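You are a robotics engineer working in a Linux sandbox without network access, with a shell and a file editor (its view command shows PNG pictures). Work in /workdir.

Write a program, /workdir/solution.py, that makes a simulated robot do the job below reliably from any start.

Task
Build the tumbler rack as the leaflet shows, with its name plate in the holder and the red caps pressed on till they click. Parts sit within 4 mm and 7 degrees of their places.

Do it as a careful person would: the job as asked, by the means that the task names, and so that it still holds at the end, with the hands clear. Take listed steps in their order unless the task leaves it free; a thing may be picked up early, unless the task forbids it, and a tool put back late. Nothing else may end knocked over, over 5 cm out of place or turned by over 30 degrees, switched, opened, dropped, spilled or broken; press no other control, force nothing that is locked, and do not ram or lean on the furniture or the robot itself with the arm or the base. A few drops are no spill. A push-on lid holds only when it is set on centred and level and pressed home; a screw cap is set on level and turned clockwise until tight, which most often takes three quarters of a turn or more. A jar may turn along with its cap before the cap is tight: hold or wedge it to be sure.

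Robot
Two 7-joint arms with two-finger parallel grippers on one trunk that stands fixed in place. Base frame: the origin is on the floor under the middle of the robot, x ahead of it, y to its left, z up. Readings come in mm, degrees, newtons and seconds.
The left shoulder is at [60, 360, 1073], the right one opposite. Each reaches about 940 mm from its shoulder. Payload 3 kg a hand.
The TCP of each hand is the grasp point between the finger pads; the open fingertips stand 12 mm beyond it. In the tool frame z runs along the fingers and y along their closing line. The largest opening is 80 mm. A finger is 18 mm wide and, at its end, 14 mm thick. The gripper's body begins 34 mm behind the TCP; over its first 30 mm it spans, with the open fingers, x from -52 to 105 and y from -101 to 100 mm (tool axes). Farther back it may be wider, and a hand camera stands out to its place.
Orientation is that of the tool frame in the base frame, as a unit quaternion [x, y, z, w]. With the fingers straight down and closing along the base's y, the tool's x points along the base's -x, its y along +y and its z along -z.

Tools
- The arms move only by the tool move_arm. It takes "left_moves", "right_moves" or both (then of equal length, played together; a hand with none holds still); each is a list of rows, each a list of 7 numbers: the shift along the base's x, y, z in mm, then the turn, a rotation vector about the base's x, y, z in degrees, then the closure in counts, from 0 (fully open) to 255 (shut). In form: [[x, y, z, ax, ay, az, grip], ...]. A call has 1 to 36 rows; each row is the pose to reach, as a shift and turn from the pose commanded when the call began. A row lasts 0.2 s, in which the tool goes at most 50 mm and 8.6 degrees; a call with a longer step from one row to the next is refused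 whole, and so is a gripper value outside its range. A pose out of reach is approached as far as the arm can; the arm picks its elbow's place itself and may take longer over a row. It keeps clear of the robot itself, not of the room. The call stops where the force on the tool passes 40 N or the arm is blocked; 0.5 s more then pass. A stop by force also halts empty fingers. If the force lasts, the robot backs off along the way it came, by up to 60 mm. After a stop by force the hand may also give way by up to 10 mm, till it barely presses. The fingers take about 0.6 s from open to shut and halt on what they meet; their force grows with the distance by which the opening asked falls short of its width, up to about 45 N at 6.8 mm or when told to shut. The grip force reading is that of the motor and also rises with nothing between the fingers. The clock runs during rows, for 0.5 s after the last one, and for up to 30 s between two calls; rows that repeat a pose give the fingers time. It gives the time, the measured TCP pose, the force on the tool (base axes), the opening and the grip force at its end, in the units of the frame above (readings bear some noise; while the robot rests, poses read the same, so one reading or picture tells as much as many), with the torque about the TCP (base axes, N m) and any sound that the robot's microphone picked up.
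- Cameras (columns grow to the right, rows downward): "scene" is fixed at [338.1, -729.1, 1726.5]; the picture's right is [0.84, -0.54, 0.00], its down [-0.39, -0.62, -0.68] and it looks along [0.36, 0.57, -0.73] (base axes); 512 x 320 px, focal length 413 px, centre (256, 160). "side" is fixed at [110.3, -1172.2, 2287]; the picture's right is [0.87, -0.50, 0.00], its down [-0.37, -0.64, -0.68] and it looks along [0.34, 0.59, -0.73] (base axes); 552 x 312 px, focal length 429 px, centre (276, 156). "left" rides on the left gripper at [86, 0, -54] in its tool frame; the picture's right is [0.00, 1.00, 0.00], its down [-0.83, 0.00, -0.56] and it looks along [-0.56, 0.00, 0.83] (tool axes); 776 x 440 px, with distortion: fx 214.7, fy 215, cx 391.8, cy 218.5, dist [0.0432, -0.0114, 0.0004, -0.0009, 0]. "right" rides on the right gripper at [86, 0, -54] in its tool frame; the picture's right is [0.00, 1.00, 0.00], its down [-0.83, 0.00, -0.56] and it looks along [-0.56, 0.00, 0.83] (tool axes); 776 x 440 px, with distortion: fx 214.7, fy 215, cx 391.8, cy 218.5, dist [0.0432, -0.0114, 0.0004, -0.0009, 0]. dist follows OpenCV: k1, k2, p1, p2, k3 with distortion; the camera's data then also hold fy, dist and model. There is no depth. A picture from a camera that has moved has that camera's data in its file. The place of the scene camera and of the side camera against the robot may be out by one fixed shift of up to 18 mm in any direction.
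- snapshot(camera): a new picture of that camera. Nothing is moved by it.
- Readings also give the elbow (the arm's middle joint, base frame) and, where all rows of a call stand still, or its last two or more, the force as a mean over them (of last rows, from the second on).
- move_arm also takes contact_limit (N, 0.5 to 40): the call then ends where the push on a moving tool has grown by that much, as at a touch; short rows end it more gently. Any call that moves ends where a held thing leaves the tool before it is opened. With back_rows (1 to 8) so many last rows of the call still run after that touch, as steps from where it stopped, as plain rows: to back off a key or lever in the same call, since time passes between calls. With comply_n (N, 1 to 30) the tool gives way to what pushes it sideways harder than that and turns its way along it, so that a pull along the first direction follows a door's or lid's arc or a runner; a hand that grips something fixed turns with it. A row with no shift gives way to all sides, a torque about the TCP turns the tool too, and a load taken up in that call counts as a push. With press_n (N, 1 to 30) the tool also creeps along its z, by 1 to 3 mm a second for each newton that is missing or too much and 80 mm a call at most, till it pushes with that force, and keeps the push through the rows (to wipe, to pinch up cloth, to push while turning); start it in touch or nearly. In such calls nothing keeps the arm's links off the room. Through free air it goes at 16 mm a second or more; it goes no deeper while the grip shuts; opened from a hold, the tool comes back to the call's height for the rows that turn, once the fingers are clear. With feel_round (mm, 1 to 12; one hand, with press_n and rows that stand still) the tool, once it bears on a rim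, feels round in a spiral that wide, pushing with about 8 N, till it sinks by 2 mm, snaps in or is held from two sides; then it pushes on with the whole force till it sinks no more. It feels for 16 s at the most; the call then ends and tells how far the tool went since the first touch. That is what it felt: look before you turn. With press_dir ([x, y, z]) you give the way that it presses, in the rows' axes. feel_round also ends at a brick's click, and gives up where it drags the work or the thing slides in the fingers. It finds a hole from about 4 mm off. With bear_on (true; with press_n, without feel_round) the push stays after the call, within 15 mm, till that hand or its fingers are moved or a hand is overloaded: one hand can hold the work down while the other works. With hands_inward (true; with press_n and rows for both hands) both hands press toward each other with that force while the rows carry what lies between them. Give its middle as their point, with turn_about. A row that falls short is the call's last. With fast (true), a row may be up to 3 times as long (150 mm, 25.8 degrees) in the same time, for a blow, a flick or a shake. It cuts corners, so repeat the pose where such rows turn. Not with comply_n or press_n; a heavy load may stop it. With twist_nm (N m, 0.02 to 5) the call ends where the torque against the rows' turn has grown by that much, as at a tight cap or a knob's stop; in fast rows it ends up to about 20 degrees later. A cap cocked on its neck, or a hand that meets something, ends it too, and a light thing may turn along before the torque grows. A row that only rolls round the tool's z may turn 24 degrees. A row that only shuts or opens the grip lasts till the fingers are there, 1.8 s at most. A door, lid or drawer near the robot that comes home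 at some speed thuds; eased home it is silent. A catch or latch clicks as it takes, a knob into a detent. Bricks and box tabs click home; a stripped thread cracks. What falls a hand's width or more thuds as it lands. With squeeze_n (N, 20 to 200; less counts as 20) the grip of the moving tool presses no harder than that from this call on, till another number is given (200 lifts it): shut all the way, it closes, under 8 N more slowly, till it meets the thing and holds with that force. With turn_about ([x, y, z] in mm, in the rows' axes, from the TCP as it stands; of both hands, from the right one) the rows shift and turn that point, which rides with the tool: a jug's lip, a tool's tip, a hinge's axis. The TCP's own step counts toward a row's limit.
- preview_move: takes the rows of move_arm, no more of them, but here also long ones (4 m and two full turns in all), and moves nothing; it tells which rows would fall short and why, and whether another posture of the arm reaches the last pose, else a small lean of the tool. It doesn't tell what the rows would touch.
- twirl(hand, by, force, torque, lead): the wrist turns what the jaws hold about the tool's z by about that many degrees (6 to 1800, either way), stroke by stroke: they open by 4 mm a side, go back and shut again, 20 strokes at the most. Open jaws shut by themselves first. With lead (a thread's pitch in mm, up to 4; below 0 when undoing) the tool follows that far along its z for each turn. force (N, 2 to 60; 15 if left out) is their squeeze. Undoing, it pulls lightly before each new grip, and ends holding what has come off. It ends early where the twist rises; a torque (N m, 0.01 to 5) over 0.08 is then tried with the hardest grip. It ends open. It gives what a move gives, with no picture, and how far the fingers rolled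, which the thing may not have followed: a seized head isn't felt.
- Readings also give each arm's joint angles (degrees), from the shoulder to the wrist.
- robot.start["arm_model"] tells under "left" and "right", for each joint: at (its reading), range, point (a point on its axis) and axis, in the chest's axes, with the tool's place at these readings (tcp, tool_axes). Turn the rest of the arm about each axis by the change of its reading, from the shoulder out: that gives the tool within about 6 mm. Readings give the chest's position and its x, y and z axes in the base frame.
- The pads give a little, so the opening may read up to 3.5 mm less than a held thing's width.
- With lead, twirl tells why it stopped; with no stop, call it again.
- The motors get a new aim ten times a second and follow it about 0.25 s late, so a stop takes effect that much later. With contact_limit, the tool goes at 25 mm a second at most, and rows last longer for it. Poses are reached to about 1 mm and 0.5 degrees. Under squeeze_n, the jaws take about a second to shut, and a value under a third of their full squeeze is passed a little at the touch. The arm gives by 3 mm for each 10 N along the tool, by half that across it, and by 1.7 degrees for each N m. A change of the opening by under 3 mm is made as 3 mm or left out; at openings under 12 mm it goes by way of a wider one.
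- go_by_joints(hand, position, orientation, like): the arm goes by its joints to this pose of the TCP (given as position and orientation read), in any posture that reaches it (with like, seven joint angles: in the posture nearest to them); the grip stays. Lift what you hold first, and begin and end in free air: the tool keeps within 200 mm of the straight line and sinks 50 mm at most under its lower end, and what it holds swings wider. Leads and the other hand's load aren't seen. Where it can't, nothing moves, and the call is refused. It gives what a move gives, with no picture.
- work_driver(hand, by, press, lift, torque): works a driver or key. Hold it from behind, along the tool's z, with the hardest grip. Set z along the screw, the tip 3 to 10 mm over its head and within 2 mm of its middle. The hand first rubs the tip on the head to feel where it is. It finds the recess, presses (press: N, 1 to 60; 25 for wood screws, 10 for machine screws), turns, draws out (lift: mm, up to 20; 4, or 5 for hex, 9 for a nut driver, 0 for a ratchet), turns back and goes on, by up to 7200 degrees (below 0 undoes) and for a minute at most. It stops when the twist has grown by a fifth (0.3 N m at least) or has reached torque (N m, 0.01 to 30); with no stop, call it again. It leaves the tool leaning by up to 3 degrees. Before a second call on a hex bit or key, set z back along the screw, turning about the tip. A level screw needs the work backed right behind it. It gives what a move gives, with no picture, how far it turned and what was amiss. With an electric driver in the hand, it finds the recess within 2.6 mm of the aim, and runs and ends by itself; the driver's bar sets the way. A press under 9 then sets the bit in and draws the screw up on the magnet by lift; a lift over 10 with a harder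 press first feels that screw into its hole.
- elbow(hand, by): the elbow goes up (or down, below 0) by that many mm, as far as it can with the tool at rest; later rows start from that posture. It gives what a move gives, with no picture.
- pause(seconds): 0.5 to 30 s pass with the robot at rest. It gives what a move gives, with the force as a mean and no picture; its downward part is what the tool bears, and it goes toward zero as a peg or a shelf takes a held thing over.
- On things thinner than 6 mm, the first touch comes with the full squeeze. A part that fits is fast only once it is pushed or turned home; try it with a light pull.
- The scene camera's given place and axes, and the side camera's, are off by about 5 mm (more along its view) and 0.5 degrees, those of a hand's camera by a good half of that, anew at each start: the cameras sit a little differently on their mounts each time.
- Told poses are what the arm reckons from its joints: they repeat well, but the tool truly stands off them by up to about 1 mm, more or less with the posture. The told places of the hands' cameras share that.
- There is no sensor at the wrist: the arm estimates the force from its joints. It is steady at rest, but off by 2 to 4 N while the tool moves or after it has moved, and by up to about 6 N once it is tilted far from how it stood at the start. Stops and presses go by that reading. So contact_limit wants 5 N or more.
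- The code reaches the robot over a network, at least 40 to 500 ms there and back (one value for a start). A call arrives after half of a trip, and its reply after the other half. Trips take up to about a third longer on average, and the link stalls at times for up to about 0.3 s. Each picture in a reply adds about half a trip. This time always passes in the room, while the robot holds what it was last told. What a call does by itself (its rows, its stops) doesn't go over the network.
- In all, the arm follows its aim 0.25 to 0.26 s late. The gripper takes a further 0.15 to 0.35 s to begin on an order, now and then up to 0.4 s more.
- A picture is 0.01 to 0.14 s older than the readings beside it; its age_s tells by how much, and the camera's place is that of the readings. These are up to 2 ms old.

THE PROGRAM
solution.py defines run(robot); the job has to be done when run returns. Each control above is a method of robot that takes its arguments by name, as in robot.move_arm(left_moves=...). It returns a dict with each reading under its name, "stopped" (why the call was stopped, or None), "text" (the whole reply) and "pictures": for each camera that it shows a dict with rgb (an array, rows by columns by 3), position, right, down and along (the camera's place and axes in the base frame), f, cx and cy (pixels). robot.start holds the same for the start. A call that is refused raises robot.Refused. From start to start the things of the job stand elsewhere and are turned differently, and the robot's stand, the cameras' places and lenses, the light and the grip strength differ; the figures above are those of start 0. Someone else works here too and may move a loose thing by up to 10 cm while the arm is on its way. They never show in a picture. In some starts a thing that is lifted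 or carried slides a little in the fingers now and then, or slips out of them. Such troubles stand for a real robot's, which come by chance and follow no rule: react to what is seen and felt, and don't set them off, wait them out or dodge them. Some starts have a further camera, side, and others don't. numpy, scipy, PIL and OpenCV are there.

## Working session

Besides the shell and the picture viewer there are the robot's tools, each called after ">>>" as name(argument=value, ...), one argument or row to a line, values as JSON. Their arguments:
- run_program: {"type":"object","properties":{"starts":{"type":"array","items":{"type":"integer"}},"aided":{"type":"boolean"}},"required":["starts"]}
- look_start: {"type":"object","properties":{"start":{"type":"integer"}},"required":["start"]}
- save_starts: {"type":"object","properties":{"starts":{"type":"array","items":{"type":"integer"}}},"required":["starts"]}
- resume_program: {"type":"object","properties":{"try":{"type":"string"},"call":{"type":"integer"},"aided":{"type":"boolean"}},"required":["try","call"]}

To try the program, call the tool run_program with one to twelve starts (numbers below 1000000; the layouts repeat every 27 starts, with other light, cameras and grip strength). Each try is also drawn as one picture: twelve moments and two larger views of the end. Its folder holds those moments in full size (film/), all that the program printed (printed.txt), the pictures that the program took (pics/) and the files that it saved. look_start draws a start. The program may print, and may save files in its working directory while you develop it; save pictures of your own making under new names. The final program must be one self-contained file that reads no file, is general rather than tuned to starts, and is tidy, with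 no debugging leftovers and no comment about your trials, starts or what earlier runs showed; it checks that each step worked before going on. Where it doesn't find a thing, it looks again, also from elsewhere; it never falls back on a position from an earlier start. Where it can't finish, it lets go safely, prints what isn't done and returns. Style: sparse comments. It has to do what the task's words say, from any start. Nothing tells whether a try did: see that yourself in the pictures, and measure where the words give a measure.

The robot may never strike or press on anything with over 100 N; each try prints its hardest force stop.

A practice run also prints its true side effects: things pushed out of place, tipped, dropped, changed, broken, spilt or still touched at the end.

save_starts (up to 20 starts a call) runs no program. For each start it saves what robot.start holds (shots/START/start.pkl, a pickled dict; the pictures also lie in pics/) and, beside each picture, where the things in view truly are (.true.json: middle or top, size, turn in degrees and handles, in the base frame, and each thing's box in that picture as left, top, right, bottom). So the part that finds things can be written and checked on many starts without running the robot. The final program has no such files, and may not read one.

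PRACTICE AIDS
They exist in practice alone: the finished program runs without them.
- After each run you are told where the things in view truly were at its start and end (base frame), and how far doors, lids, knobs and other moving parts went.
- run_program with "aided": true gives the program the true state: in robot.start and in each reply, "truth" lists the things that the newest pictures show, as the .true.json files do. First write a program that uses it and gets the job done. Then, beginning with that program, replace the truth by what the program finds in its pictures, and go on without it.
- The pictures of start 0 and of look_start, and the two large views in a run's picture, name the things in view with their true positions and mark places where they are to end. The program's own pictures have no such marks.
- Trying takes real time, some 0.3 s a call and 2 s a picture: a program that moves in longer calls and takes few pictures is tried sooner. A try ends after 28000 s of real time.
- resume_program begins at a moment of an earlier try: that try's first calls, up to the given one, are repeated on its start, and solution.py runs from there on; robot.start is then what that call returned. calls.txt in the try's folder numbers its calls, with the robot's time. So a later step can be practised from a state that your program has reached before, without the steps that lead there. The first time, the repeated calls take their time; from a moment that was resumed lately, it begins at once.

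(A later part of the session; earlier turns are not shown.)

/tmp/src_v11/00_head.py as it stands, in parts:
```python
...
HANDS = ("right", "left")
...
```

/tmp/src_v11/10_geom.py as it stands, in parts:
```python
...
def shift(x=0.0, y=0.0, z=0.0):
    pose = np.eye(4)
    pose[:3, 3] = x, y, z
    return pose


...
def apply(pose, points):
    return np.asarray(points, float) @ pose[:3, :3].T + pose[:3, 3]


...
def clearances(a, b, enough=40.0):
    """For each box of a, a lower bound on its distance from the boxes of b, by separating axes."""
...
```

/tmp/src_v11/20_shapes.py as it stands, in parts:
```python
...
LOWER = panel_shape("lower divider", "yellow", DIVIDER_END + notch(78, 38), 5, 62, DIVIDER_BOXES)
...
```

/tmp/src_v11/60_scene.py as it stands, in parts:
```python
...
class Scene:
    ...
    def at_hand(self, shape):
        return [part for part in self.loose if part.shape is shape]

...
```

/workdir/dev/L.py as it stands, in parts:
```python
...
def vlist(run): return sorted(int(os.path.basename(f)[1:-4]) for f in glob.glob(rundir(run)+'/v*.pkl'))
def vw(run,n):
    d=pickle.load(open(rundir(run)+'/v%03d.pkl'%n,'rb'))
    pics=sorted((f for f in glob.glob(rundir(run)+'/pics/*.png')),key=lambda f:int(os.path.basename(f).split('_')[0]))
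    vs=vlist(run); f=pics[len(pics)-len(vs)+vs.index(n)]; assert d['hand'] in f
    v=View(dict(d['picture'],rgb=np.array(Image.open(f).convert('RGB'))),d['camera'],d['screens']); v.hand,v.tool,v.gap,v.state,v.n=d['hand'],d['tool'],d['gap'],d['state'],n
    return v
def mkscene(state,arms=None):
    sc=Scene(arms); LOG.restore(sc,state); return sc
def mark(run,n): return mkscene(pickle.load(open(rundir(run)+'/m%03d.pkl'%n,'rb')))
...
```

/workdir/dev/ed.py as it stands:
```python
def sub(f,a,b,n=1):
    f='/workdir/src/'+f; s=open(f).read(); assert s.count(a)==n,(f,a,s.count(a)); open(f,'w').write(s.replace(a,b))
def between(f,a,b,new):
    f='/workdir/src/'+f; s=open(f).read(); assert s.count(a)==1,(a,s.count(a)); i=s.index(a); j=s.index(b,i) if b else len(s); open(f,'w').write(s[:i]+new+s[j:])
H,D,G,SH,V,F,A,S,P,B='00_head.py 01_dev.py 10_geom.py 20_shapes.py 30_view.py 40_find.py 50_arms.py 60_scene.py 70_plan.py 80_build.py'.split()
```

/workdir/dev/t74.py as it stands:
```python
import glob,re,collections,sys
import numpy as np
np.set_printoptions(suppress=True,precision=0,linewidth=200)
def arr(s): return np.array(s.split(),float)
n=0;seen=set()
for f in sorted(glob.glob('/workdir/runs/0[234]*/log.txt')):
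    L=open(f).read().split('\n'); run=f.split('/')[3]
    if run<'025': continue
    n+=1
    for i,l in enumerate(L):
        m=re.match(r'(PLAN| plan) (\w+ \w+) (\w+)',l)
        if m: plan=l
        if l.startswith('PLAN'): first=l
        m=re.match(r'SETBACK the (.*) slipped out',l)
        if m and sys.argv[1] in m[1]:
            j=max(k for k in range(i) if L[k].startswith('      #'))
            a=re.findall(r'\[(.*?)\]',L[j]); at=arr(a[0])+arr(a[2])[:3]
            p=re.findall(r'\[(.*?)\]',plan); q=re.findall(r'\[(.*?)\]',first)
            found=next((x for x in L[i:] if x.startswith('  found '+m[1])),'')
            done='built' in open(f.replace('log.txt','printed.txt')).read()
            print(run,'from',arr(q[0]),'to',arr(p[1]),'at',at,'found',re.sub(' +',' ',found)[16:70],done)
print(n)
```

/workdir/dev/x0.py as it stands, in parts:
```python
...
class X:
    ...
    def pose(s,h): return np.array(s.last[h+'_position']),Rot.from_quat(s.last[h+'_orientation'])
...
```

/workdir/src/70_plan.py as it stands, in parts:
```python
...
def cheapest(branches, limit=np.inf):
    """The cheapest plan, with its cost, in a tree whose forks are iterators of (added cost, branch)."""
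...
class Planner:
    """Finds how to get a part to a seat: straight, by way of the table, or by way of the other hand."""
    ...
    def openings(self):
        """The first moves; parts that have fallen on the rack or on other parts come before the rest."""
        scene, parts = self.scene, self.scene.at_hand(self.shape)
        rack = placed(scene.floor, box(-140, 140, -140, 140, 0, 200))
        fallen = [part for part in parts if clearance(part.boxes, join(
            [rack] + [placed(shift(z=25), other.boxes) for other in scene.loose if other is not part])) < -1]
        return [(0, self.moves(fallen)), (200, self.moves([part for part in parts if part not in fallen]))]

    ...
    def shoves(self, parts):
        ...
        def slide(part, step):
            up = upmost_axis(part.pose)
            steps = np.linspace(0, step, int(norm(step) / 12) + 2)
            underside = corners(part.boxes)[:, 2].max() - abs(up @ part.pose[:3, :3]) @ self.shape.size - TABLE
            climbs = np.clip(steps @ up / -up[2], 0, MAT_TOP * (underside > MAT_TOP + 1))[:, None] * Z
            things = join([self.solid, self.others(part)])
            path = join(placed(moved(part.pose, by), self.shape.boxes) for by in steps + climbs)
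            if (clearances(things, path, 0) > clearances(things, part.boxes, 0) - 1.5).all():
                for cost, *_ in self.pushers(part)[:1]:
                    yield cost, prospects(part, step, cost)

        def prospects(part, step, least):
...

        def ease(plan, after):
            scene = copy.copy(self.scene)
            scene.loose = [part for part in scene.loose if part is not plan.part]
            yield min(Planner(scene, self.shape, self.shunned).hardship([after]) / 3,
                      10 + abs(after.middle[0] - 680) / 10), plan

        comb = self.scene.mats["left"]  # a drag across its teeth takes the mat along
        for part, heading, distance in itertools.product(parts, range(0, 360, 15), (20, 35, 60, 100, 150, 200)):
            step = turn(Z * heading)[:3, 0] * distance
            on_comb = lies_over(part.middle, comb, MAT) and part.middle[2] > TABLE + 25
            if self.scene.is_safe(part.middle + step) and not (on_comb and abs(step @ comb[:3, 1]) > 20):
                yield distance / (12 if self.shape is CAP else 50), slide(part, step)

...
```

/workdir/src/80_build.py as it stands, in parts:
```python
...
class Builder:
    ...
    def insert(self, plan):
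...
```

View /workdir/runs/039_start1447/film.png

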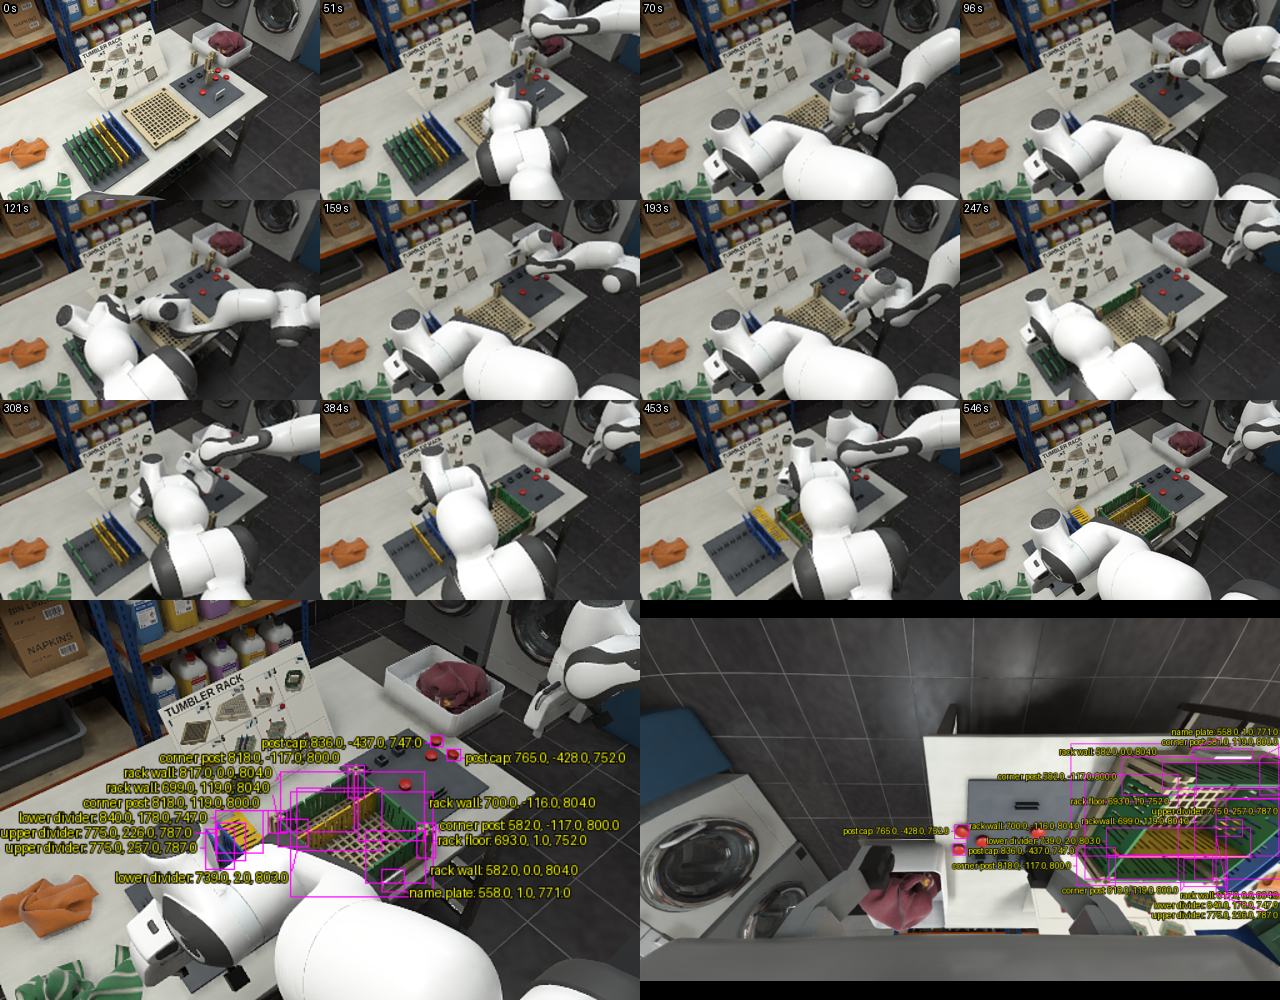

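```bash
cd /workdir && cat dev/L.py; cat dev/t71.py; python3 dev/t74.py divider; python3 dev/t74.py wall
```

```text
import glob,pickle,os,time,sys,json
from PIL import Image, ImageDraw
_src=''.join(open(f).read() for f in sorted(glob.glob('/workdir/src/[0-9]*.py')))
if open('/workdir/dev/_all.py').read()!=_src:
    _t='/workdir/dev/_all%d.tmp'%os.getpid(); open(_t,'w').write(_src); os.replace(_t,'/workdir/dev/_all.py')
from _all import *
np.set_printoptions(suppress=True,precision=2,linewidth=200)
from cam import load,stack
def told(p):
    T=np.eye(4); T[:3,:3]=Rotation.from_matrix(np.c_[p['right'],p['down'],p['along']]).as_matrix(); T[:3,3]=p['position']; return T
def toolp(p):
    T=np.eye(4); T[:3,:3]=Rotation.from_quat(p['quat']).as_matrix(); T[:3,3]=p['tcp']; return T
def draw(view,items,s=2,crop=None,screens=NO_BOXES,flip=True):
    im=Image.fromarray(view.picture['rgb']); im=im.resize((int(im.width*s),int(im.height*s)),Image.BICUBIC); d=ImageDraw.Draw(im)
    for sh,pose in items:
        i=visible_edges(view,sh,pose,screens)
        if not len(i): continue
        t=Trace(view,sh,pose,i,2); m,st=t.misses(pose)
        for (u,v),mm in zip((t.pixels+.5)*s,m): d.rectangle([u-1,v-1,u,v],fill=(0,255,255) if abs(mm)<.8 else (255,0,255))
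    if crop is not None: im=im.crop([int(c*s) for c in crop])
    return im.rotate(180) if flip and view.rgb.shape[1]==776 else im
def pic(view):
    p=dict(view.picture); p['position']=view.eye; p['right'],p['down'],p['along']=view.camera[:3,:3].T; return p
def rel(a,b): return step_between(np.eye(4),inv(a)@b)

def dl(run,pat='*'):
    return [dict(pickle.load(open(f,'rb')),file=os.path.basename(f)) for f in sorted(glob.glob('/workdir/runs/%s/d*_%s.pkl'%(run,pat)))]
def truth(s):
    out={}
    for f in glob.glob('/workdir/shots/%d/pics/*.true.json'%s):
        for t in json.load(open(f))['things']: out[(t['name'],tuple(t['centre']) if 'centre' in t else tuple(t.get('top',())))]=t
    return list(out.values())
def grid(ims,out,cols=2,labels=None):
    W=max(i.width for i in ims);H=max(i.height for i in ims)
    M=Image.new('RGB',(W*cols,H*((len(ims)+cols-1)//cols)))
    for k,i in enumerate(ims):
        i=i.copy()
        if labels: ImageDraw.Draw(i).text((4,2),str(labels[k]),fill=(255,255,0),font_size=18,stroke_width=2,stroke_fill=(0,0,0))
        M.paste(i,((k%cols)*W,(k//cols)*H))
    M.save(out)
def img(d,s=1):
    im=Image.fromarray(d['picture']['rgb']).rotate(180); return im.resize((int(im.width*s),int(im.height*s)),Image.LANCZOS) if s!=1 else im
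SURV=[0,4,9,11,13,16,17,18,19,21,23,24]
def mkview(d,mount=None):
    return View(d['picture'],d['tool']@mount if mount is not None else told(d['picture']),join([placed(d['tool'],grown(hand_boxes(d['gap'])[:8],3)),d['other']]))
SHAPES={s.name:s for s in (POST,WALL,LOWER,UPPER,PLATE,CAP)}
def rundir(run): return "/workdir/runs/"+run if os.path.isdir("/workdir/runs/"+run) else sorted(glob.glob('/workdir/runs/%s*'%run))[0]
def vlist(run): return sorted(int(os.path.basename(f)[1:-4]) for f in glob.glob(rundir(run)+'/v*.pkl'))
def vw(run,n):
    d=pickle.load(open(rundir(run)+'/v%03d.pkl'%n,'rb'))
    pics=sorted((f for f in glob.glob(rundir(run)+'/pics/*.png')),key=lambda f:int(os.path.basename(f).split('_')[0]))
    vs=vlist(run); f=pics[len(pics)-len(vs)+vs.index(n)]; assert d['hand'] in f
    v=View(dict(d['picture'],rgb=np.array(Image.open(f).convert('RGB'))),d['camera'],d['screens']); v.hand,v.tool,v.gap,v.state,v.n=d['hand'],d['tool'],d['gap'],d['state'],n
    return v
def mkscene(state,arms=None):
    sc=Scene(arms); LOG.restore(sc,state); return sc
def mark(run,n): return mkscene(pickle.load(open(rundir(run)+'/m%03d.pkl'%n,'rb')))
def plist(run): return sorted((f for f in glob.glob(rundir(run)+'/pics/*.png') if 'left' in f or 'right' in f),key=lambda f:int(os.path.basename(f).split('_')[0]))[2:]
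def pv(f,other=None):
    p=json.load(open(f[:-4]+'.json')); p['rgb']=np.array(Image.open(f).convert('RGB'))
    cam=told(p); tool=cam@inv(MOUNT)
    v=View(p,cam,placed(tool,grown(join([finger_boxes(84),PALM[:1]]),2))); v.tool=tool; v.hand='left' if 'left' in f else 'right'; v.name=os.path.basename(f)[:-4]
    return v
from L import *
seen=set()
for d in sorted(glob.glob('/workdir/runs/0[23]*/log.txt'))[::-1]:
    run=d.split('/')[3]; n=int(run.split('start')[1])%27
    if n not in (1,5,10,12,19,20,21,23,25) or run<'027': continue
    ms=sorted(int(os.path.basename(f)[1:-4]) for f in glob.glob(rundir(run)+'/m*.pkl'))
    for m in ms:
        try: sc=mark(run,m)
        except Exception: continue
        caps=sc.at_hand(CAP)
        if len(sc.open_seats(CAP))==1 and len(caps)==1 and caps[0].pose[0,3]>905:
            t=time.time(); P=Planner(sc,CAP,{h:[] for h in HANDS}); c,p=cheapest(P.openings()); part=caps[0]
            if p:
                tool=part.pose@p.grasp.pose; tip=apply(tool,-np.clip(20*tool[2,:3],-1,1)*(9,12,12.3)); st=(p.target-part.pose)[:3,3]
                print(run,'L%d'%n,part.pose[:3,3].round(),round(tilt_of(part.pose)),'%.1f'%c,'SHOVE %s behind %.1f'%(st.round(),-(tip-part.pose[:3,3])@unit(st)) if not p.grasp.width else 'seat' if p.seat else 'spot',lean_and_heading(p.hand,tool)[[0,1,3]].round(),'spare %.1f'%spare_reach(p.hand,tool),'pitch %.0f'%(180-tilt_of(p.grasp.pose)),'%.0fs'%(time.time()-t),flush=True)
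            else: print(run,n,part.pose[:3,3].round(),'NONE')
            break
025_start52 from [785. 285. 748.] to [749.  -8. 764.] at [786. 285. 844.] found ider [782.7 285.1 748.7] yaw -4.2 tilt 0.1 0.77 709 0. False
025_start52 from [783. 254. 748.] to [670.  -4. 764.] at [782. 254. 844.] found ider [754.6 174.7 837.4] yaw 121.5 tilt 85.4 0.83 1327 False
025_start52 from [781. 223. 748.] to [707. -45. 764.] at [782. 223. 845.] found  False
026_start3 from [767. 296. 748.] to [747.   0. 764.] at [767. 296. 913.] found ider [751.5 175.6 810.2] yaw 138.7 tilt 102.8 0.85 776 False
026_start3 from [752. 176. 810.] to [767.  -1. 764.] at [766. -62. 932.] found ider [765.7 -1.4 764.3] yaw 89.8 tilt 0.0 0.73 768 0.9 False
026_start3 from [767. 327. 748.] to [688.  -1. 764.] at [735.  93. 918.] found ider [734.8 93.9 764.5] yaw -81.9 tilt 0.1 0.87 724 0. False
026_start3 from [735.  94. 764.] to [689.   1. 764.] at [756. 298. 918.] found ider [725.1 216. 750.6] yaw -1.1 tilt 95.4 0.85 569 0. False
026_start3 from [660. 213. 751.] to [688.  -1. 764.] at [688.   6. 935.] found ider [686.9 -29.4 764. ] yaw -90.8 tilt 0.2 0.74 689 0 False
026_start3 from [687. -29. 764.] to [689.  -4. 764.] at [690.  -5. 933.] found ider [689.3 -7.6 764.2] yaw 90.3 tilt 0.1 0.78 767 0.9 False
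026_start3 from [689.  -8. 764.] to [690.  -4. 764.] at [722.  91. 917.] found  False
028_start14 from [763. 331. 748.] to [656.  -0. 764.] at [764. 332. 912.] found ider [723.1 258.6 830.6] yaw 121.7 tilt 86.7 0.84 760  False
028_start16 from [775. 288. 748.] to [665.   3. 764.] at [775. 288. 912.] found ider [713.6 103.5 846.2] yaw -67.1 tilt 90.3 0.84 788  False
028_start16 from [734. 114. 846.] to [665.   3. 764.] at [ 649.   60. 1056.] found ider [716.8 4.9 805.2] yaw -104.2 tilt 86.1 0.79 829 0 False
028_start18 from [780. 290. 748.] to [714.  -7. 764.] at [779. 290. 844.] found ider [683.1 353.7 772.3] yaw 173.9 tilt 90.3 0.82 639  False
028_start18 from [683. 354. 772.] to [704.  15. 926.] at [603. 328. 788.] found ider [685.5 356.7 773.5] yaw 172.4 tilt 90.7 0.88 690  False
029_start1 from [764. 300. 748.] to [658.   0. 764.] at [764. 299. 844.] found ider [763.2 298.3 774.6] yaw 170.2 tilt 0.2 0.87 820 0 True
029_start12 from [769. 350. 748.] to [740.  45. 764.] at [769. 351. 912.] found ider [769.1 350.5 826. ] yaw 144.6 tilt 0.0 0.83 896 0 False
029_start12 from [769. 288. 748.] to [700.  84. 764.] at [772. 289. 843.] found ider [713.8 227.4 739.9] yaw -179.4 tilt 0.0 0.84 678  False
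029_start15 from [768. 329. 748.] to [742.   6. 764.] at [752. 135. 928.] found ider [754.2 151.9 845.6] yaw -38.1 tilt 88.1 0.82 842  True
029_start15 from [763. 267. 748.] to [704. -34. 764.] at [767. 266. 844.] found ider [784.5 263.5 777.9] yaw -172.6 tilt 90.3 0.85 754 True
029_start5 from [782. 278. 748.] to [745.   4. 764.] at [782. 279. 912.] found ider [751.1 48. 798.3] yaw -80.2 tilt 18.1 0.81 855 0. False
029_start5 from [782. 247. 748.] to [666.   0. 764.] at [782. 249. 912.] found ider [677. 316.4 771.6] yaw -175.6 tilt 89.5 0.88 598  False
029_start5 from [783. 216. 748.] to [707. -36. 764.] at [783. 218. 912.] found ider [738.9 173.9 748.7] yaw -177.5 tilt 27.5 0.77 709 False
032_start0 from [784. 324. 748.] to [742.   4. 764.] at [784. 324. 843.] found ider [571.9 381.6 749.8] yaw 17.7 tilt 86.8 0.80 607 0 True
032_start0 from [780. 262. 748.] to [704. -38. 764.] at [784. 262. 912.] found ider [758.3 101.5 845.2] yaw 173.3 tilt 89.8 0.80 759  True
032_start17 from [774. 326. 749.] to [673.  45. 764.] at [774. 326. 913.] found ider [773.5 333.2 763.6] yaw 151.0 tilt 8.8 0.82 781 0 True
032_start17 from [772. 234. 749.] to [635.   6. 764.] at [771. 233. 844.] found ider [689.3 51.6 845.7] yaw 113.4 tilt 90.3 0.78 1355  True
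032_start22 from [775. 243. 748.] to [663.  -3. 764.] at [776. 243. 845.] found ider [774.9 242.5 748.5] yaw 3.1 tilt 0.1 0.69 682 0.9 True
032_start22 from [778. 181. 748.] to [704.  34. 764.] at [704.  34. 922.] found ider [703.4 33.6 764.4] yaw -2.8 tilt 0.1 0.74 591 0.9 True
032_start24 from [777. 323. 748.] to [736.  -2. 764.] at [777. 323. 913.] found ider [776.6 290.3 828.5] yaw 133.4 tilt 89.9 0.88 779  False
033_start10 from [767. 222. 748.] to [699. -41. 764.] at [764. 222. 913.] found ider [728.7 66.2 845.5] yaw 164.4 tilt 90.2 0.80 889 0 True
033_start10 from [766. 191. 748.] to [701.  38. 764.] at [702.  39. 924.] found ider [699.6 38. 764.7] yaw -0.1 tilt 0.3 0.77 648 0.90 True
033_start14 from [764. 303. 748.] to [663.   3. 764.] at [764. 302. 844.] found ider [763.7 302. 748.6] yaw -1.3 tilt 0.1 0.76 736 0.7 True
033_start14 from [762. 240. 748.] to [698.  46. 764.] at [698.  46. 922.] found ider [697.5 45.4 764.5] yaw 5.7 tilt 0.3 0.77 592 0.93 True
033_start16 from [775. 288. 748.] to [737.   3. 764.] at [751. 109. 928.] found ider [854.4 229.7 828.9] yaw -36.7 tilt 90.0 0.85 808  False
033_start16 from [785. 294. 748.] to [659.   2. 764.] at [785. 294. 912.] found ider [726.1 274.7 829. ] yaw -70.0 tilt 90.2 0.86 763  False
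033_start2 from [782. 327. 748.] to [658.   1. 764.] at [782. 327. 913.] found ider [757.7 264.7 826.4] yaw 130.8 tilt 0.1 0.82 764 0 True
033_start2 from [774. 234. 748.] to [697.  41. 764.] at [696.  41. 922.] found ider [696.3 41.4 764.4] yaw 1.7 tilt 0.7 0.81 539 0.98 True
033_start20 from [776. 369. 747.] to [742.  46. 764.] at [776. 369. 844.] found ider [774.8 368.7 747.7] yaw -0.1 tilt 0.5 0.70 849 0. True
033_start20 from [776. 338. 747.] to [663.  46. 764.] at [775. 338. 843.] found ider [790.8 346.2 763.6] yaw 172.2 tilt 25.6 0.78 821  True
033_start23 from [781. 186. 748.] to [756. -49. 764.] at [780. 185. 914.] found ider [769.7 145. 832.2] yaw -40.7 tilt 77.0 0.86 811 0 False
033_start23 from [781. 216. 748.] to [678. -48. 764.] at [781. 216. 913.] found ider [713.4 -29.3 813.7] yaw 102.8 tilt 94.2 0.79 813  False
033_start23 from [781. 154. 748.] to [716. -87. 764.] at [762. 155. 844.] found ider [742.9 164.4 748.1] yaw -5.2 tilt 0.1 0.87 643 0. False
033_start5 from [783. 184. 748.] to [701.  40. 764.] at [701.  40. 923.] found ider [700.7 39.6 764. ] yaw -178.1 tilt 0.2 0.81 514 0 False
035_start565 from [786. 286. 748.] to [659.  -1. 764.] at [786. 286. 844.] found ider [786.2 285.2 748.1] yaw -4.3 tilt 0.1 0.84 727 0. True
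035_start654 from [776. 238. 748.] to [745.  -0. 764.] at [776. 238. 844.] found ider [775.3 238.1 748.2] yaw -0.0 tilt 0.1 0.74 831 0. True
036_start789 from [776. 238. 748.] to [734.  15. 764.] at [776. 242. 918.] found ider [777.4 241.8 768.4] yaw -13.0 tilt 0.2 0.81 634 0 True
036_start789 from [776. 270. 748.] to [656.   8. 764.] at [776. 273. 849.] found ider [773. 272.7 748.3] yaw -0.1 tilt 0.1 0.82 616 0.8 True
038_start1031 from [781. 278. 748.] to [658.  26. 764.] at [781. 279. 915.] found ider [780.4 277.4 774.9] yaw 153.4 tilt 6.4 0.83 789 0 True
038_start1063 from [767. 222. 748.] to [695. -40. 764.] at [767. 223. 844.] found ider [767.5 222.2 748.4] yaw -2.7 tilt 0.1 0.67 829 0. True
039_start1273 from [776. 369. 748.] to [659.  52. 764.] at [776. 369. 896.] found ider [777.1 373.2 765. ] yaw 171.1 tilt 8.7 0.79 811 0 True
039_start1419 from [768. 329. 748.] to [739.   4. 764.] at [769. 328. 844.] found ider [768.1 329.6 748.4] yaw -4.4 tilt 0.0 0.85 675 0. True
039_start1447 from [775. 288. 748.] to [739.   0. 764.] at [752. 101. 928.] found ider [840.7 216.3 752. ] yaw -1.6 tilt 96.6 0.90 698 0 False
039_start1476 from [780. 289. 748.] to [715.  -7. 764.] at [780. 289. 844.] found ider [779.1 289.5 748.1] yaw -4.9 tilt 0.1 0.80 710 0. True
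039_start1506 from [780. 334. 748.] to [719.  -1. 764.] at [782. 334. 850.] found ider [779.8 334.5 748.1] yaw -7.2 tilt 0.1 0.72 694 0. True
039_start1506 from [769. 241. 748.] to [681.  39. 764.] at [716. 116. 939.] found ider [704.6 141.9 745.4] yaw -3.9 tilt 89.6 0.82 757 0 True
105
026_start0 from [791. 448. 748.] to [820.   9. 764.] at [731. 452. 915.] found  [847.1 143.7 744.3] yaw 176.1 tilt 72.8 0.84 580 0.86 False
026_start0 from [606. 143. 745.] to [820.   5. 764.] at [738. 225. 902.] found  [725.2 82.8 764.3] yaw -97.2 tilt 0.4 0.66 671 0.77 0 False
026_start0 from [725.  83. 764.] to [820.   5. 764.] at [710. 259. 921.] found  [744.3 251. 748.8] yaw 176.1 tilt 7.8 0.68 1169 0.81  False
026_start0 from [785. 356. 749.] to [819.   6. 764.] at [695. 106. 920.] found  [744.2 251.2 748.9] yaw 176.0 tilt 7.6 0.67 303 0.90  False
026_start0 from [700.  51. 764.] to [819.   6. 764.] at [684. 122. 922.] found  [699. 112.3 764.1] yaw 144.5 tilt 0.1 0.69 625 0.87 1 False
026_start0 from [699. 112. 764.] to [820.   5. 764.] at [665. 105. 921.] found  [670.1 88.8 764.1] yaw 105.1 tilt 0.2 0.71 628 0.85 0 False
026_start0 from [670.  89. 764.] to [820.   5. 764.] at [748. 130. 922.] found  [765.8 125.4 764.1] yaw 162.7 tilt 0.3 0.84 552 0.98  False
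026_start0 from [766. 125. 764.] to [820.   5. 764.] at [724. 270. 923.] found  [717.5 159. 767.9] yaw 139.9 tilt 90.0 0.77 717 0.96  False
026_start0 from [744. 251. 749.] to [820.   6. 764.] at [825.  59. 902.] found  [848.9 60. 761.8] yaw -177.0 tilt 11.4 0.74 796 0.99  False
026_start13 from [773. 349. 749.] to [794.   2. 764.] at [756. 349. 916.] found  [772.9 265.7 830.7] yaw -48.9 tilt 90.4 0.84 722 0.96 False
026_start13 from [613. 220. 753.] to [793.   2. 764.] at [776.  92. 902.] found  [813.6 -5. 765.4] yaw -68.5 tilt 0.2 0.76 787 0.85 0 False
026_start13 from [814.  -5. 765.] to [793.   2. 764.] at [736. 206. 922.] found  [737.5 139.3 744.4] yaw -2.0 tilt 83.9 0.82 489 1.00  False
026_start13 from [586. 139. 745.] to [794.   1. 764.] at [740.  56. 927.] found  [798. 3. 764.8] yaw 138.0 tilt 0.2 0.78 701 0.97 1 False
026_start13 from [798.   3. 765.] to [793.   1. 764.] at [751.  82. 921.] found  [749.2 80.8 767.7] yaw -60.2 tilt 90.0 0.80 731 0.98  False
026_start13 from [749.  81. 768.] to [793.   1. 764.] at [793. -59. 935.] found  [793.6 0.6 764.9] yaw -90.4 tilt 0.2 0.76 791 0.90 1 False
026_start13 from [774. 380. 749.] to [ 675. -116.  764.] at [689. 207. 920.] found  [670.8 219.7 753.2] yaw 179.4 tilt 96.0 0.84 511 0.95 False
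026_start13 from [609. 219. 754.] to [ 675. -116.  764.] at [714.  14. 902.] found  [726. -83.1 764.9] yaw -82.4 tilt 0.1 0.81 694 0.87 0 False
026_start13 from [726. -83. 765.] to [ 675. -117.  764.] at [ 674. -117.  935.] found  [777.1 354.5 748.4] yaw -2.0 tilt 0.2 0.40 143 0.88 0 False
026_start7 from [776. 455. 748.] to [813.  -7. 764.] at [716. 460. 916.] found  [778.2 186.2 811.5] yaw -62.1 tilt 98.9 0.83 660 0.97 False
026_start7 from [778. 186. 812.] to [814.  -7. 764.] at [636. 177. 920.] found  [704. 172.8 740.4] yaw 176.7 tilt 0.1 0.80 651 0.89 0 False
026_start7 from [704. 173. 740.] to [813.  -7. 764.] at [718. 120. 920.] found  [732.5 108.7 764.7] yaw 145.3 tilt 0.1 0.76 702 0.87  False
026_start7 from [732. 109. 765.] to [814.  -7. 764.] at [671. 110. 923.] found  [652.5 107.4 764.8] yaw -170.2 tilt 0.2 0.86 765 0.96 False
026_start7 from [652. 107. 765.] to [814.  -7. 764.] at [814. -26. 938.] found  [815. 14.9 764.4] yaw -91.8 tilt 0.0 0.80 791 0.90 0 False
026_start7 from [815.  15. 764.] to [814.  -6. 764.] at [678. 130. 924.] found  [697.7 128.2 764.7] yaw 178.2 tilt 0.2 0.81 755 0.91  False
026_start7 from [698. 128. 765.] to [814.  -7. 764.] at [813. -26. 938.] found  [813.8 -9. 764.3] yaw -92.3 tilt 0.0 0.78 681 0.94 1 False
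026_start7 from [773. 394. 749.] to [ 691. -120.  764.] at [688. 213. 920.] found  [668.3 158.3 744.5] yaw -6.1 tilt 83.1 0.88 508 0.97  False
026_start7 from [668. 158. 744.] to [ 692. -120.  764.] at [740.  40. 918.] found  [698.9 154.5 744.8] yaw -180.0 tilt 84.5 0.89 519 0.9 False
026_start7 from [775. 425. 748.] to [ 692. -120.  764.] at [719. 223. 920.] found  [698.9 154.5 744.8] yaw -180.0 tilt 84.5 0.89 519 0.9 False
028_start18 from [782. 321. 749.] to [791. -13. 764.] at [722. 326. 915.] found  [746. 147.8 811.9] yaw 102.4 tilt 96.0 0.80 730 0.98  False
028_start18 from [790. 414. 749.] to [557.   6. 764.] at [791. 413. 913.] found  [764.4 367.6 764.3] yaw 142.6 tilt 12.5 0.75 777 0.90 False
028_start2 from [792. 450. 748.] to [817.   9. 764.] at [733. 456. 915.] found  [719.6 351.7 832.2] yaw 119.0 tilt 91.5 0.80 604 0.96 False
028_start2 from [784. 358. 748.] to [ 700. -110.  764.] at [767. 359. 926.] found  [794.1 356.6 770.4] yaw 174.9 tilt 27.6 0.85 804 0.97 False
028_start2 from [694. 312. 830.] to [580.   5. 764.] at [ 540.  430. 1011.] found  False
028_start8 from [765. 346. 748.] to [ 706. -121.  764.] at [747. 347. 913.] found  [681.2 158.5 767.6] yaw -45.2 tilt 90.2 0.80 632 0.96 False
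029_start1 from [775. 351. 749.] to [815.   3. 764.] at [715. 350. 915.] found  [835.1 140.3 744.4] yaw 0.3 tilt 83.4 0.89 555 1.00 0 True
029_start1 from [776. 382. 749.] to [ 699. -117.  764.] at [758. 382. 846.] found  [773.5 381.4 749.1] yaw -0.1 tilt 0.1 0.79 713 0.98 0 True
029_start1 from [776. 444. 749.] to [696. 119. 764.] at [776. 445. 846.] found  [775.6 443.8 748.9] yaw -0.2 tilt 0.1 0.73 550 0.96 0 True
029_start1 from [776. 444. 749.] to [580.  -0. 764.] at [775. 445. 846.] found  [783.8 467.1 778.2] yaw 150.6 tilt 90.4 0.84 715 0.98 True
029_start10 from [775. 408. 748.] to [ 698. -119.  764.] at [757. 409. 846.] found  [775.8 408. 747.8] yaw -2.4 tilt 0.2 0.77 556 0.94 0  False
029_start10 from [772. 345. 748.] to [699. 118. 764.] at [773. 346. 914.] found  [743.9 336.9 749.8] yaw 177.4 tilt 21.6 0.81 683 0.97 False
029_start15 from [775. 422. 749.] to [698. 122. 764.] at [775. 421. 913.] found  [752. 167. 740.8] yaw 174.5 tilt 0.0 0.79 611 0.89 0  True
029_start3 from [767. 389. 749.] to [823.   7. 764.] at [706. 389. 917.] found  [761.7 357.9 830.5] yaw -30.6 tilt 89.4 0.80 686 1.00 False
029_start5 from [780. 340. 749.] to [823.   9. 764.] at [720. 339. 846.] found  [782. 341.3 748.6] yaw 1.0 tilt 1.3 0.76 585 0.98 0 [ False
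032_start0 from [785. 355. 748.] to [ 708. -116.  764.] at [768. 357. 914.] found  [777.9 165.5 741.2] yaw -175.5 tilt 19.7 0.79 778 0.9 True
032_start17 from [774. 356. 749.] to [791.   5. 764.] at [756. 355. 915.] found  [782.2 292.3 830. ] yaw 134.9 tilt 90.0 0.86 658 0.96 True
032_start19 from [768. 481. 748.] to [692. 160. 764.] at [768. 481. 845.] found  [777.4 408.6 777.9] yaw 6.3 tilt 90.4 0.90 582 0.98 0 False
032_start24 from [782. 385. 749.] to [ 697. -119.  764.] at [764. 386. 914.] found  [685.3 229.1 753.4] yaw -4.8 tilt 96.5 0.89 502 0.94  False
032_start24 from [787. 447. 749.] to [698. 117. 764.] at [787. 447. 914.] found  [748.9 282.3 830. ] yaw -19.2 tilt 90.3 0.82 686 0.99 False
032_start24 from [622. 230. 754.] to [687.   6. 912.] at [513. 186. 774.] found  [681.1 4. 767.8] yaw -98.6 tilt 89.9 0.80 600 0.98 0  False
033_start1 from [775. 351. 748.] to [813.   2. 764.] at [715. 350. 915.] found  [761.7 311.8 830. ] yaw -24.3 tilt 88.9 0.82 639 1.00 False
033_start10 from [774. 377. 748.] to [701. 117. 764.] at [775. 378. 845.] found  [773.5 376.3 748.1] yaw 164.2 tilt 0.2 0.69 701 0.97  True
033_start14 from [764. 363. 749.] to [820.  20. 764.] at [703. 363. 847.] found  [762.2 362. 748.9] yaw -1.0 tilt 0.3 0.76 741 0.85 0  True
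033_start14 from [762. 362. 749.] to [ 715. -110.  764.] at [762. 362. 915.] found  [667.8 216.9 747.5] yaw -0.2 tilt 75.7 0.85 607 0.96  True
033_start14 from [765. 456. 749.] to [585.  -6. 764.] at [765. 456. 914.] found  [729.7 430.6 760.9] yaw -53.2 tilt 85.5 0.86 706 0.96 True
033_start16 from [776. 350. 749.] to [816.   4. 764.] at [716. 350. 916.] found  [763.1 314.9 826.7] yaw 146.1 tilt 0.1 0.87 553 0.99  False
033_start16 from [776. 412. 748.] to [696. 120. 764.] at [776. 412. 846.] found  [775.9 411.1 748.6] yaw -0.2 tilt 0.0 0.84 550 1.00 0 False
033_start2 from [785. 358. 749.] to [ 700. -117.  764.] at [767. 360. 846.] found  [788.4 351.6 764.7] yaw 164.8 tilt 20.5 0.76 643 0.87 True
033_start2 from [787. 389. 749.] to [695. 120. 764.] at [788. 388. 913.] found  [754.1 299.4 829.8] yaw 154.0 tilt 89.5 0.79 652 0.95 True
033_start2 from [754. 299. 830.] to [671.  29. 922.] at [738. 267. 857.] found  [764.5 319.1 830.2] yaw -24.1 tilt 89.9 0.80 669 0.96 True
033_start20 from [776. 431. 748.] to [704. -72. 764.] at [776. 431. 844.] found  [774. 430.4 748.2] yaw -0.0 tilt 0.2 0.74 519 0.99 0  True
033_start23 from [781. 310. 749.] to [597. -47. 764.] at [780. 309. 846.] found  [780.8 310.1 748.8] yaw -0.1 tilt 0.2 0.81 528 0.98 0 False
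033_start5 from [781. 340. 748.] to [ 706. -118.  764.] at [762. 339. 913.] found  [780.9 322.5 827.4] yaw -36.8 tilt 0.9 0.80 661 0.92  False
035_start595 from [775. 444. 749.] to [568.  15. 764.] at [775. 444. 862.] found  [775.6 443.7 749. ] yaw -0.0 tilt 0.0 0.73 545 0.95 0 True
038_start1043 from [773. 449. 749.] to [558.  15. 764.] at [774. 449. 850.] found  [773.4 448.2 748.8] yaw 1.1 tilt 0.1 0.74 572 0.97 0  True
038_start1126 from [767. 513. 748.] to [697. 160. 764.] at [768. 513. 909.] found  [768.1 524.5 751.6] yaw -1.8 tilt 93.6 0.89 598 0.97  True
038_start1142 from [766. 379. 748.] to [697. 125. 764.] at [766. 378. 846.] found  [765.3 378.1 748.6] yaw -0.3 tilt 0.3 0.69 732 0.96 0 True
105
```

```bash
cd /workdir/dev && cat > t75.py <<'E'
from L import *
sc=mark('039_start1447',229)
sc=mkscene(vw('039_start1447',max(n for n in vlist('039_start1447') if n<=257)).state)
for s in sc.seats:
    if s.shape is LOWER: print(s.filled, apply(sc.floor,s.middle))
[s for s in sc.seats if s.shape is LOWER and apply(sc.floor,s.middle)[0]>700][0].filled=True
for p in sc.loose: print(p.shape.name,p.pose[:3,3])
part=sc.at_hand(LOWER)[0]; p0=part.pose.copy()
def show(tag):
    t=time.time(); P=Planner(sc,LOWER,{h:[] for h in HANDS}); c,p=cheapest(P.openings())
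    print(tag,'pushers',len(P.pushers(part)),[(round(q[0],1),q[3].round()) for q in P.pushers(part)[:2]],'%.1f'%c, p and ('SHOVE %s'%(p.target-part.pose)[:3,3].round() if not p.grasp.width else 'take'),'%.0fs'%(time.time()-t),flush=True)
for dx in (20,0,-20,-40,-60,-80,-100,-130):
    part.pose=shift(dx)@p0; show(dx)
part.pose=p0; sc.loose=[part]; show('noblue')
E
python3 t75.py; grep -n -B1 -A12 "^PALM\|def finger_boxes" ../src/*.py | cut -d: -f3- | head -60
```

```text
False [660.11   0.29 803.  ]
False [738.78   0.55 803.  ]
upper divider [775.27 225.61 747.96]
upper divider [775.54 256.62 748.2 ]
post cap [ 761.68 -242.67  748.09]
post cap [ 795.67 -374.59  748.06]
post cap [ 836.49 -436.44  740.09]
post cap [ 765.31 -425.89  745.16]
lower divider [840.69 216.29 752.02]
20 pushers 1 [(np.float64(3.3), array([-105.,   26.,    3.]))] 0.0 SHOVE [-35.   0.   0.] 3s
0 pushers 2 [(np.float64(2.2), array([-63.,   2.,   0.])), (np.float64(3.2), array([-105.,   26.,    3.]))] inf None 2s
-20 pushers 3 [(np.float64(2.8), array([-106.,    3.,    0.])), (np.float64(3.2), array([-105.,   26.,    3.]))] 0.0 SHOVE [-60.   0.   0.] 4s
-40 pushers 3 [(np.float64(2.8), array([-106.,    3.,    0.])), (np.float64(3.2), array([-106.,    3.,    0.]))] 0.0 SHOVE [-60.   0.   0.] 5s
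-60 pushers 8 [(np.float64(2.1), array([-63.,   2.,   0.])), (np.float64(2.7), array([-106.,    3.,    0.]))] 0.0 SHOVE [-60.   0.   0.] 6s
-80 pushers 17 [(np.float64(2.1), array([-63.,   2.,   0.])), (np.float64(2.5), array([-63.,   2.,   0.]))] 0.0 SHOVE [-150.    0.    0.] 8s
-100 pushers 36 [(np.float64(2.1), array([-63.,   2.,   0.])), (np.float64(2.1), array([-63.,   2.,   0.]))] 0.0 SHOVE [-150.    0.    0.] 8s
-130 pushers 46 [(np.float64(2.0), array([-63.,   2.,   0.])), (np.float64(2.1), array([-63.,   2.,   0.]))] 0.0 SHOVE [-100.    0.    0.] 7s
noblue pushers 45 [(np.float64(1.6), array([-63.,   2.,   0.])), (np.float64(1.6), array([-63.,   2.,   0.]))] inf None 1s
../src/30_view.py-6-FINGER = ((9, 12, 0, 12.3), (9, 14, -8, 0), (10, 17, -13, -8), (10.5, 21.5, -18, -13), (10.5, 26, -36, -18))
PALM = join([box(-18, 18, -102, 102, -52, -34), box(-26, 26, -104, 104, -126, -52), box(-53, -26, -20, 20, -88, -46.5),
../src/30_view.py-8-             box(26, 80, -10, 10, -98, -66), placed(MOUNT, box(-22, 22, -13, 13, -25, -2)),
../src/30_view.py-9-             box(-46, 46, -46, 46, -260, -100)])
../src/30_view.py-10-
../src/30_view.py-11-
def finger_boxes(gap):
../src/30_view.py-13-    return join(box(-half, half, side * gap / 2, side * (gap / 2 + thick), z0, z1)
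../src/30_view.py-14-                for side in (-1, 1) for half, thick, z0, z1 in FINGER)
../src/30_view.py-15-
../src/30_view.py-16-
../src/30_view.py-17-@functools.cache

../src/30_view.py-19-    return join([finger_boxes(gap), PALM])
../src/30_view.py-20-
../src/30_view.py-21-


../src/30_view.py-24-        self.picture, self.camera, self.screens = picture, camera, screens
```

```bash
cd /workdir && python3 - <<'E'
import sys; sys.path.insert(0,'/workdir/dev')
from ed import *
sub(P,'''            if (clearances(things, path, 0) > clearances(things, part.boxes, 0) - 1.5).all():
                for cost, *_ in self.pushers(part)[:1]:
                    yield cost, prospects(part, step, cost)
''','''            rub = (clearances(things, part.boxes, 0) - clearances(things, path, 0)).max()
            for cost, *_ in self.pushers(part)[:1] if rub < 6 else ():
                yield cost + (rub > 1.5) * (10 + 2 * rub), prospects(part, step, cost)
''')
sub(P,'''        for part, heading, distance in itertools.product(parts, range(0, 360, 15), (20, 35, 60, 100, 150, 200)):
''','''        headings = [*range(0, 360, 15), 176, 184]
        for part, heading, distance in itertools.product(parts, headings, (20, 35, 60, 100, 150, 200)):
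''')
E
cd dev; python3 t75.py | tail -9 | sed 's/\[(np.*)\]//'
```

```text
20 pushers 1  0.0 SHOVE [-35.   0.   0.] 5s
0 pushers 2  0.0 SHOVE [-20.  -1.   0.] 3s
-20 pushers 3  0.0 SHOVE [-60.   0.   0.] 6s
-40 pushers 3  0.0 SHOVE [-60.   0.   0.] 7s
-60 pushers 8  0.0 SHOVE [-60.   0.   0.] 7s
-80 pushers 17  0.0 SHOVE [-150.    0.    0.] 10s
-100 pushers 36  0.0 SHOVE [-150.    0.    0.] 9s
-130 pushers 46  0.0 SHOVE [-100.    0.    0.] 9s
noblue pushers 45  0.0 SHOVE [-35.  -2.   0.] 8s
```

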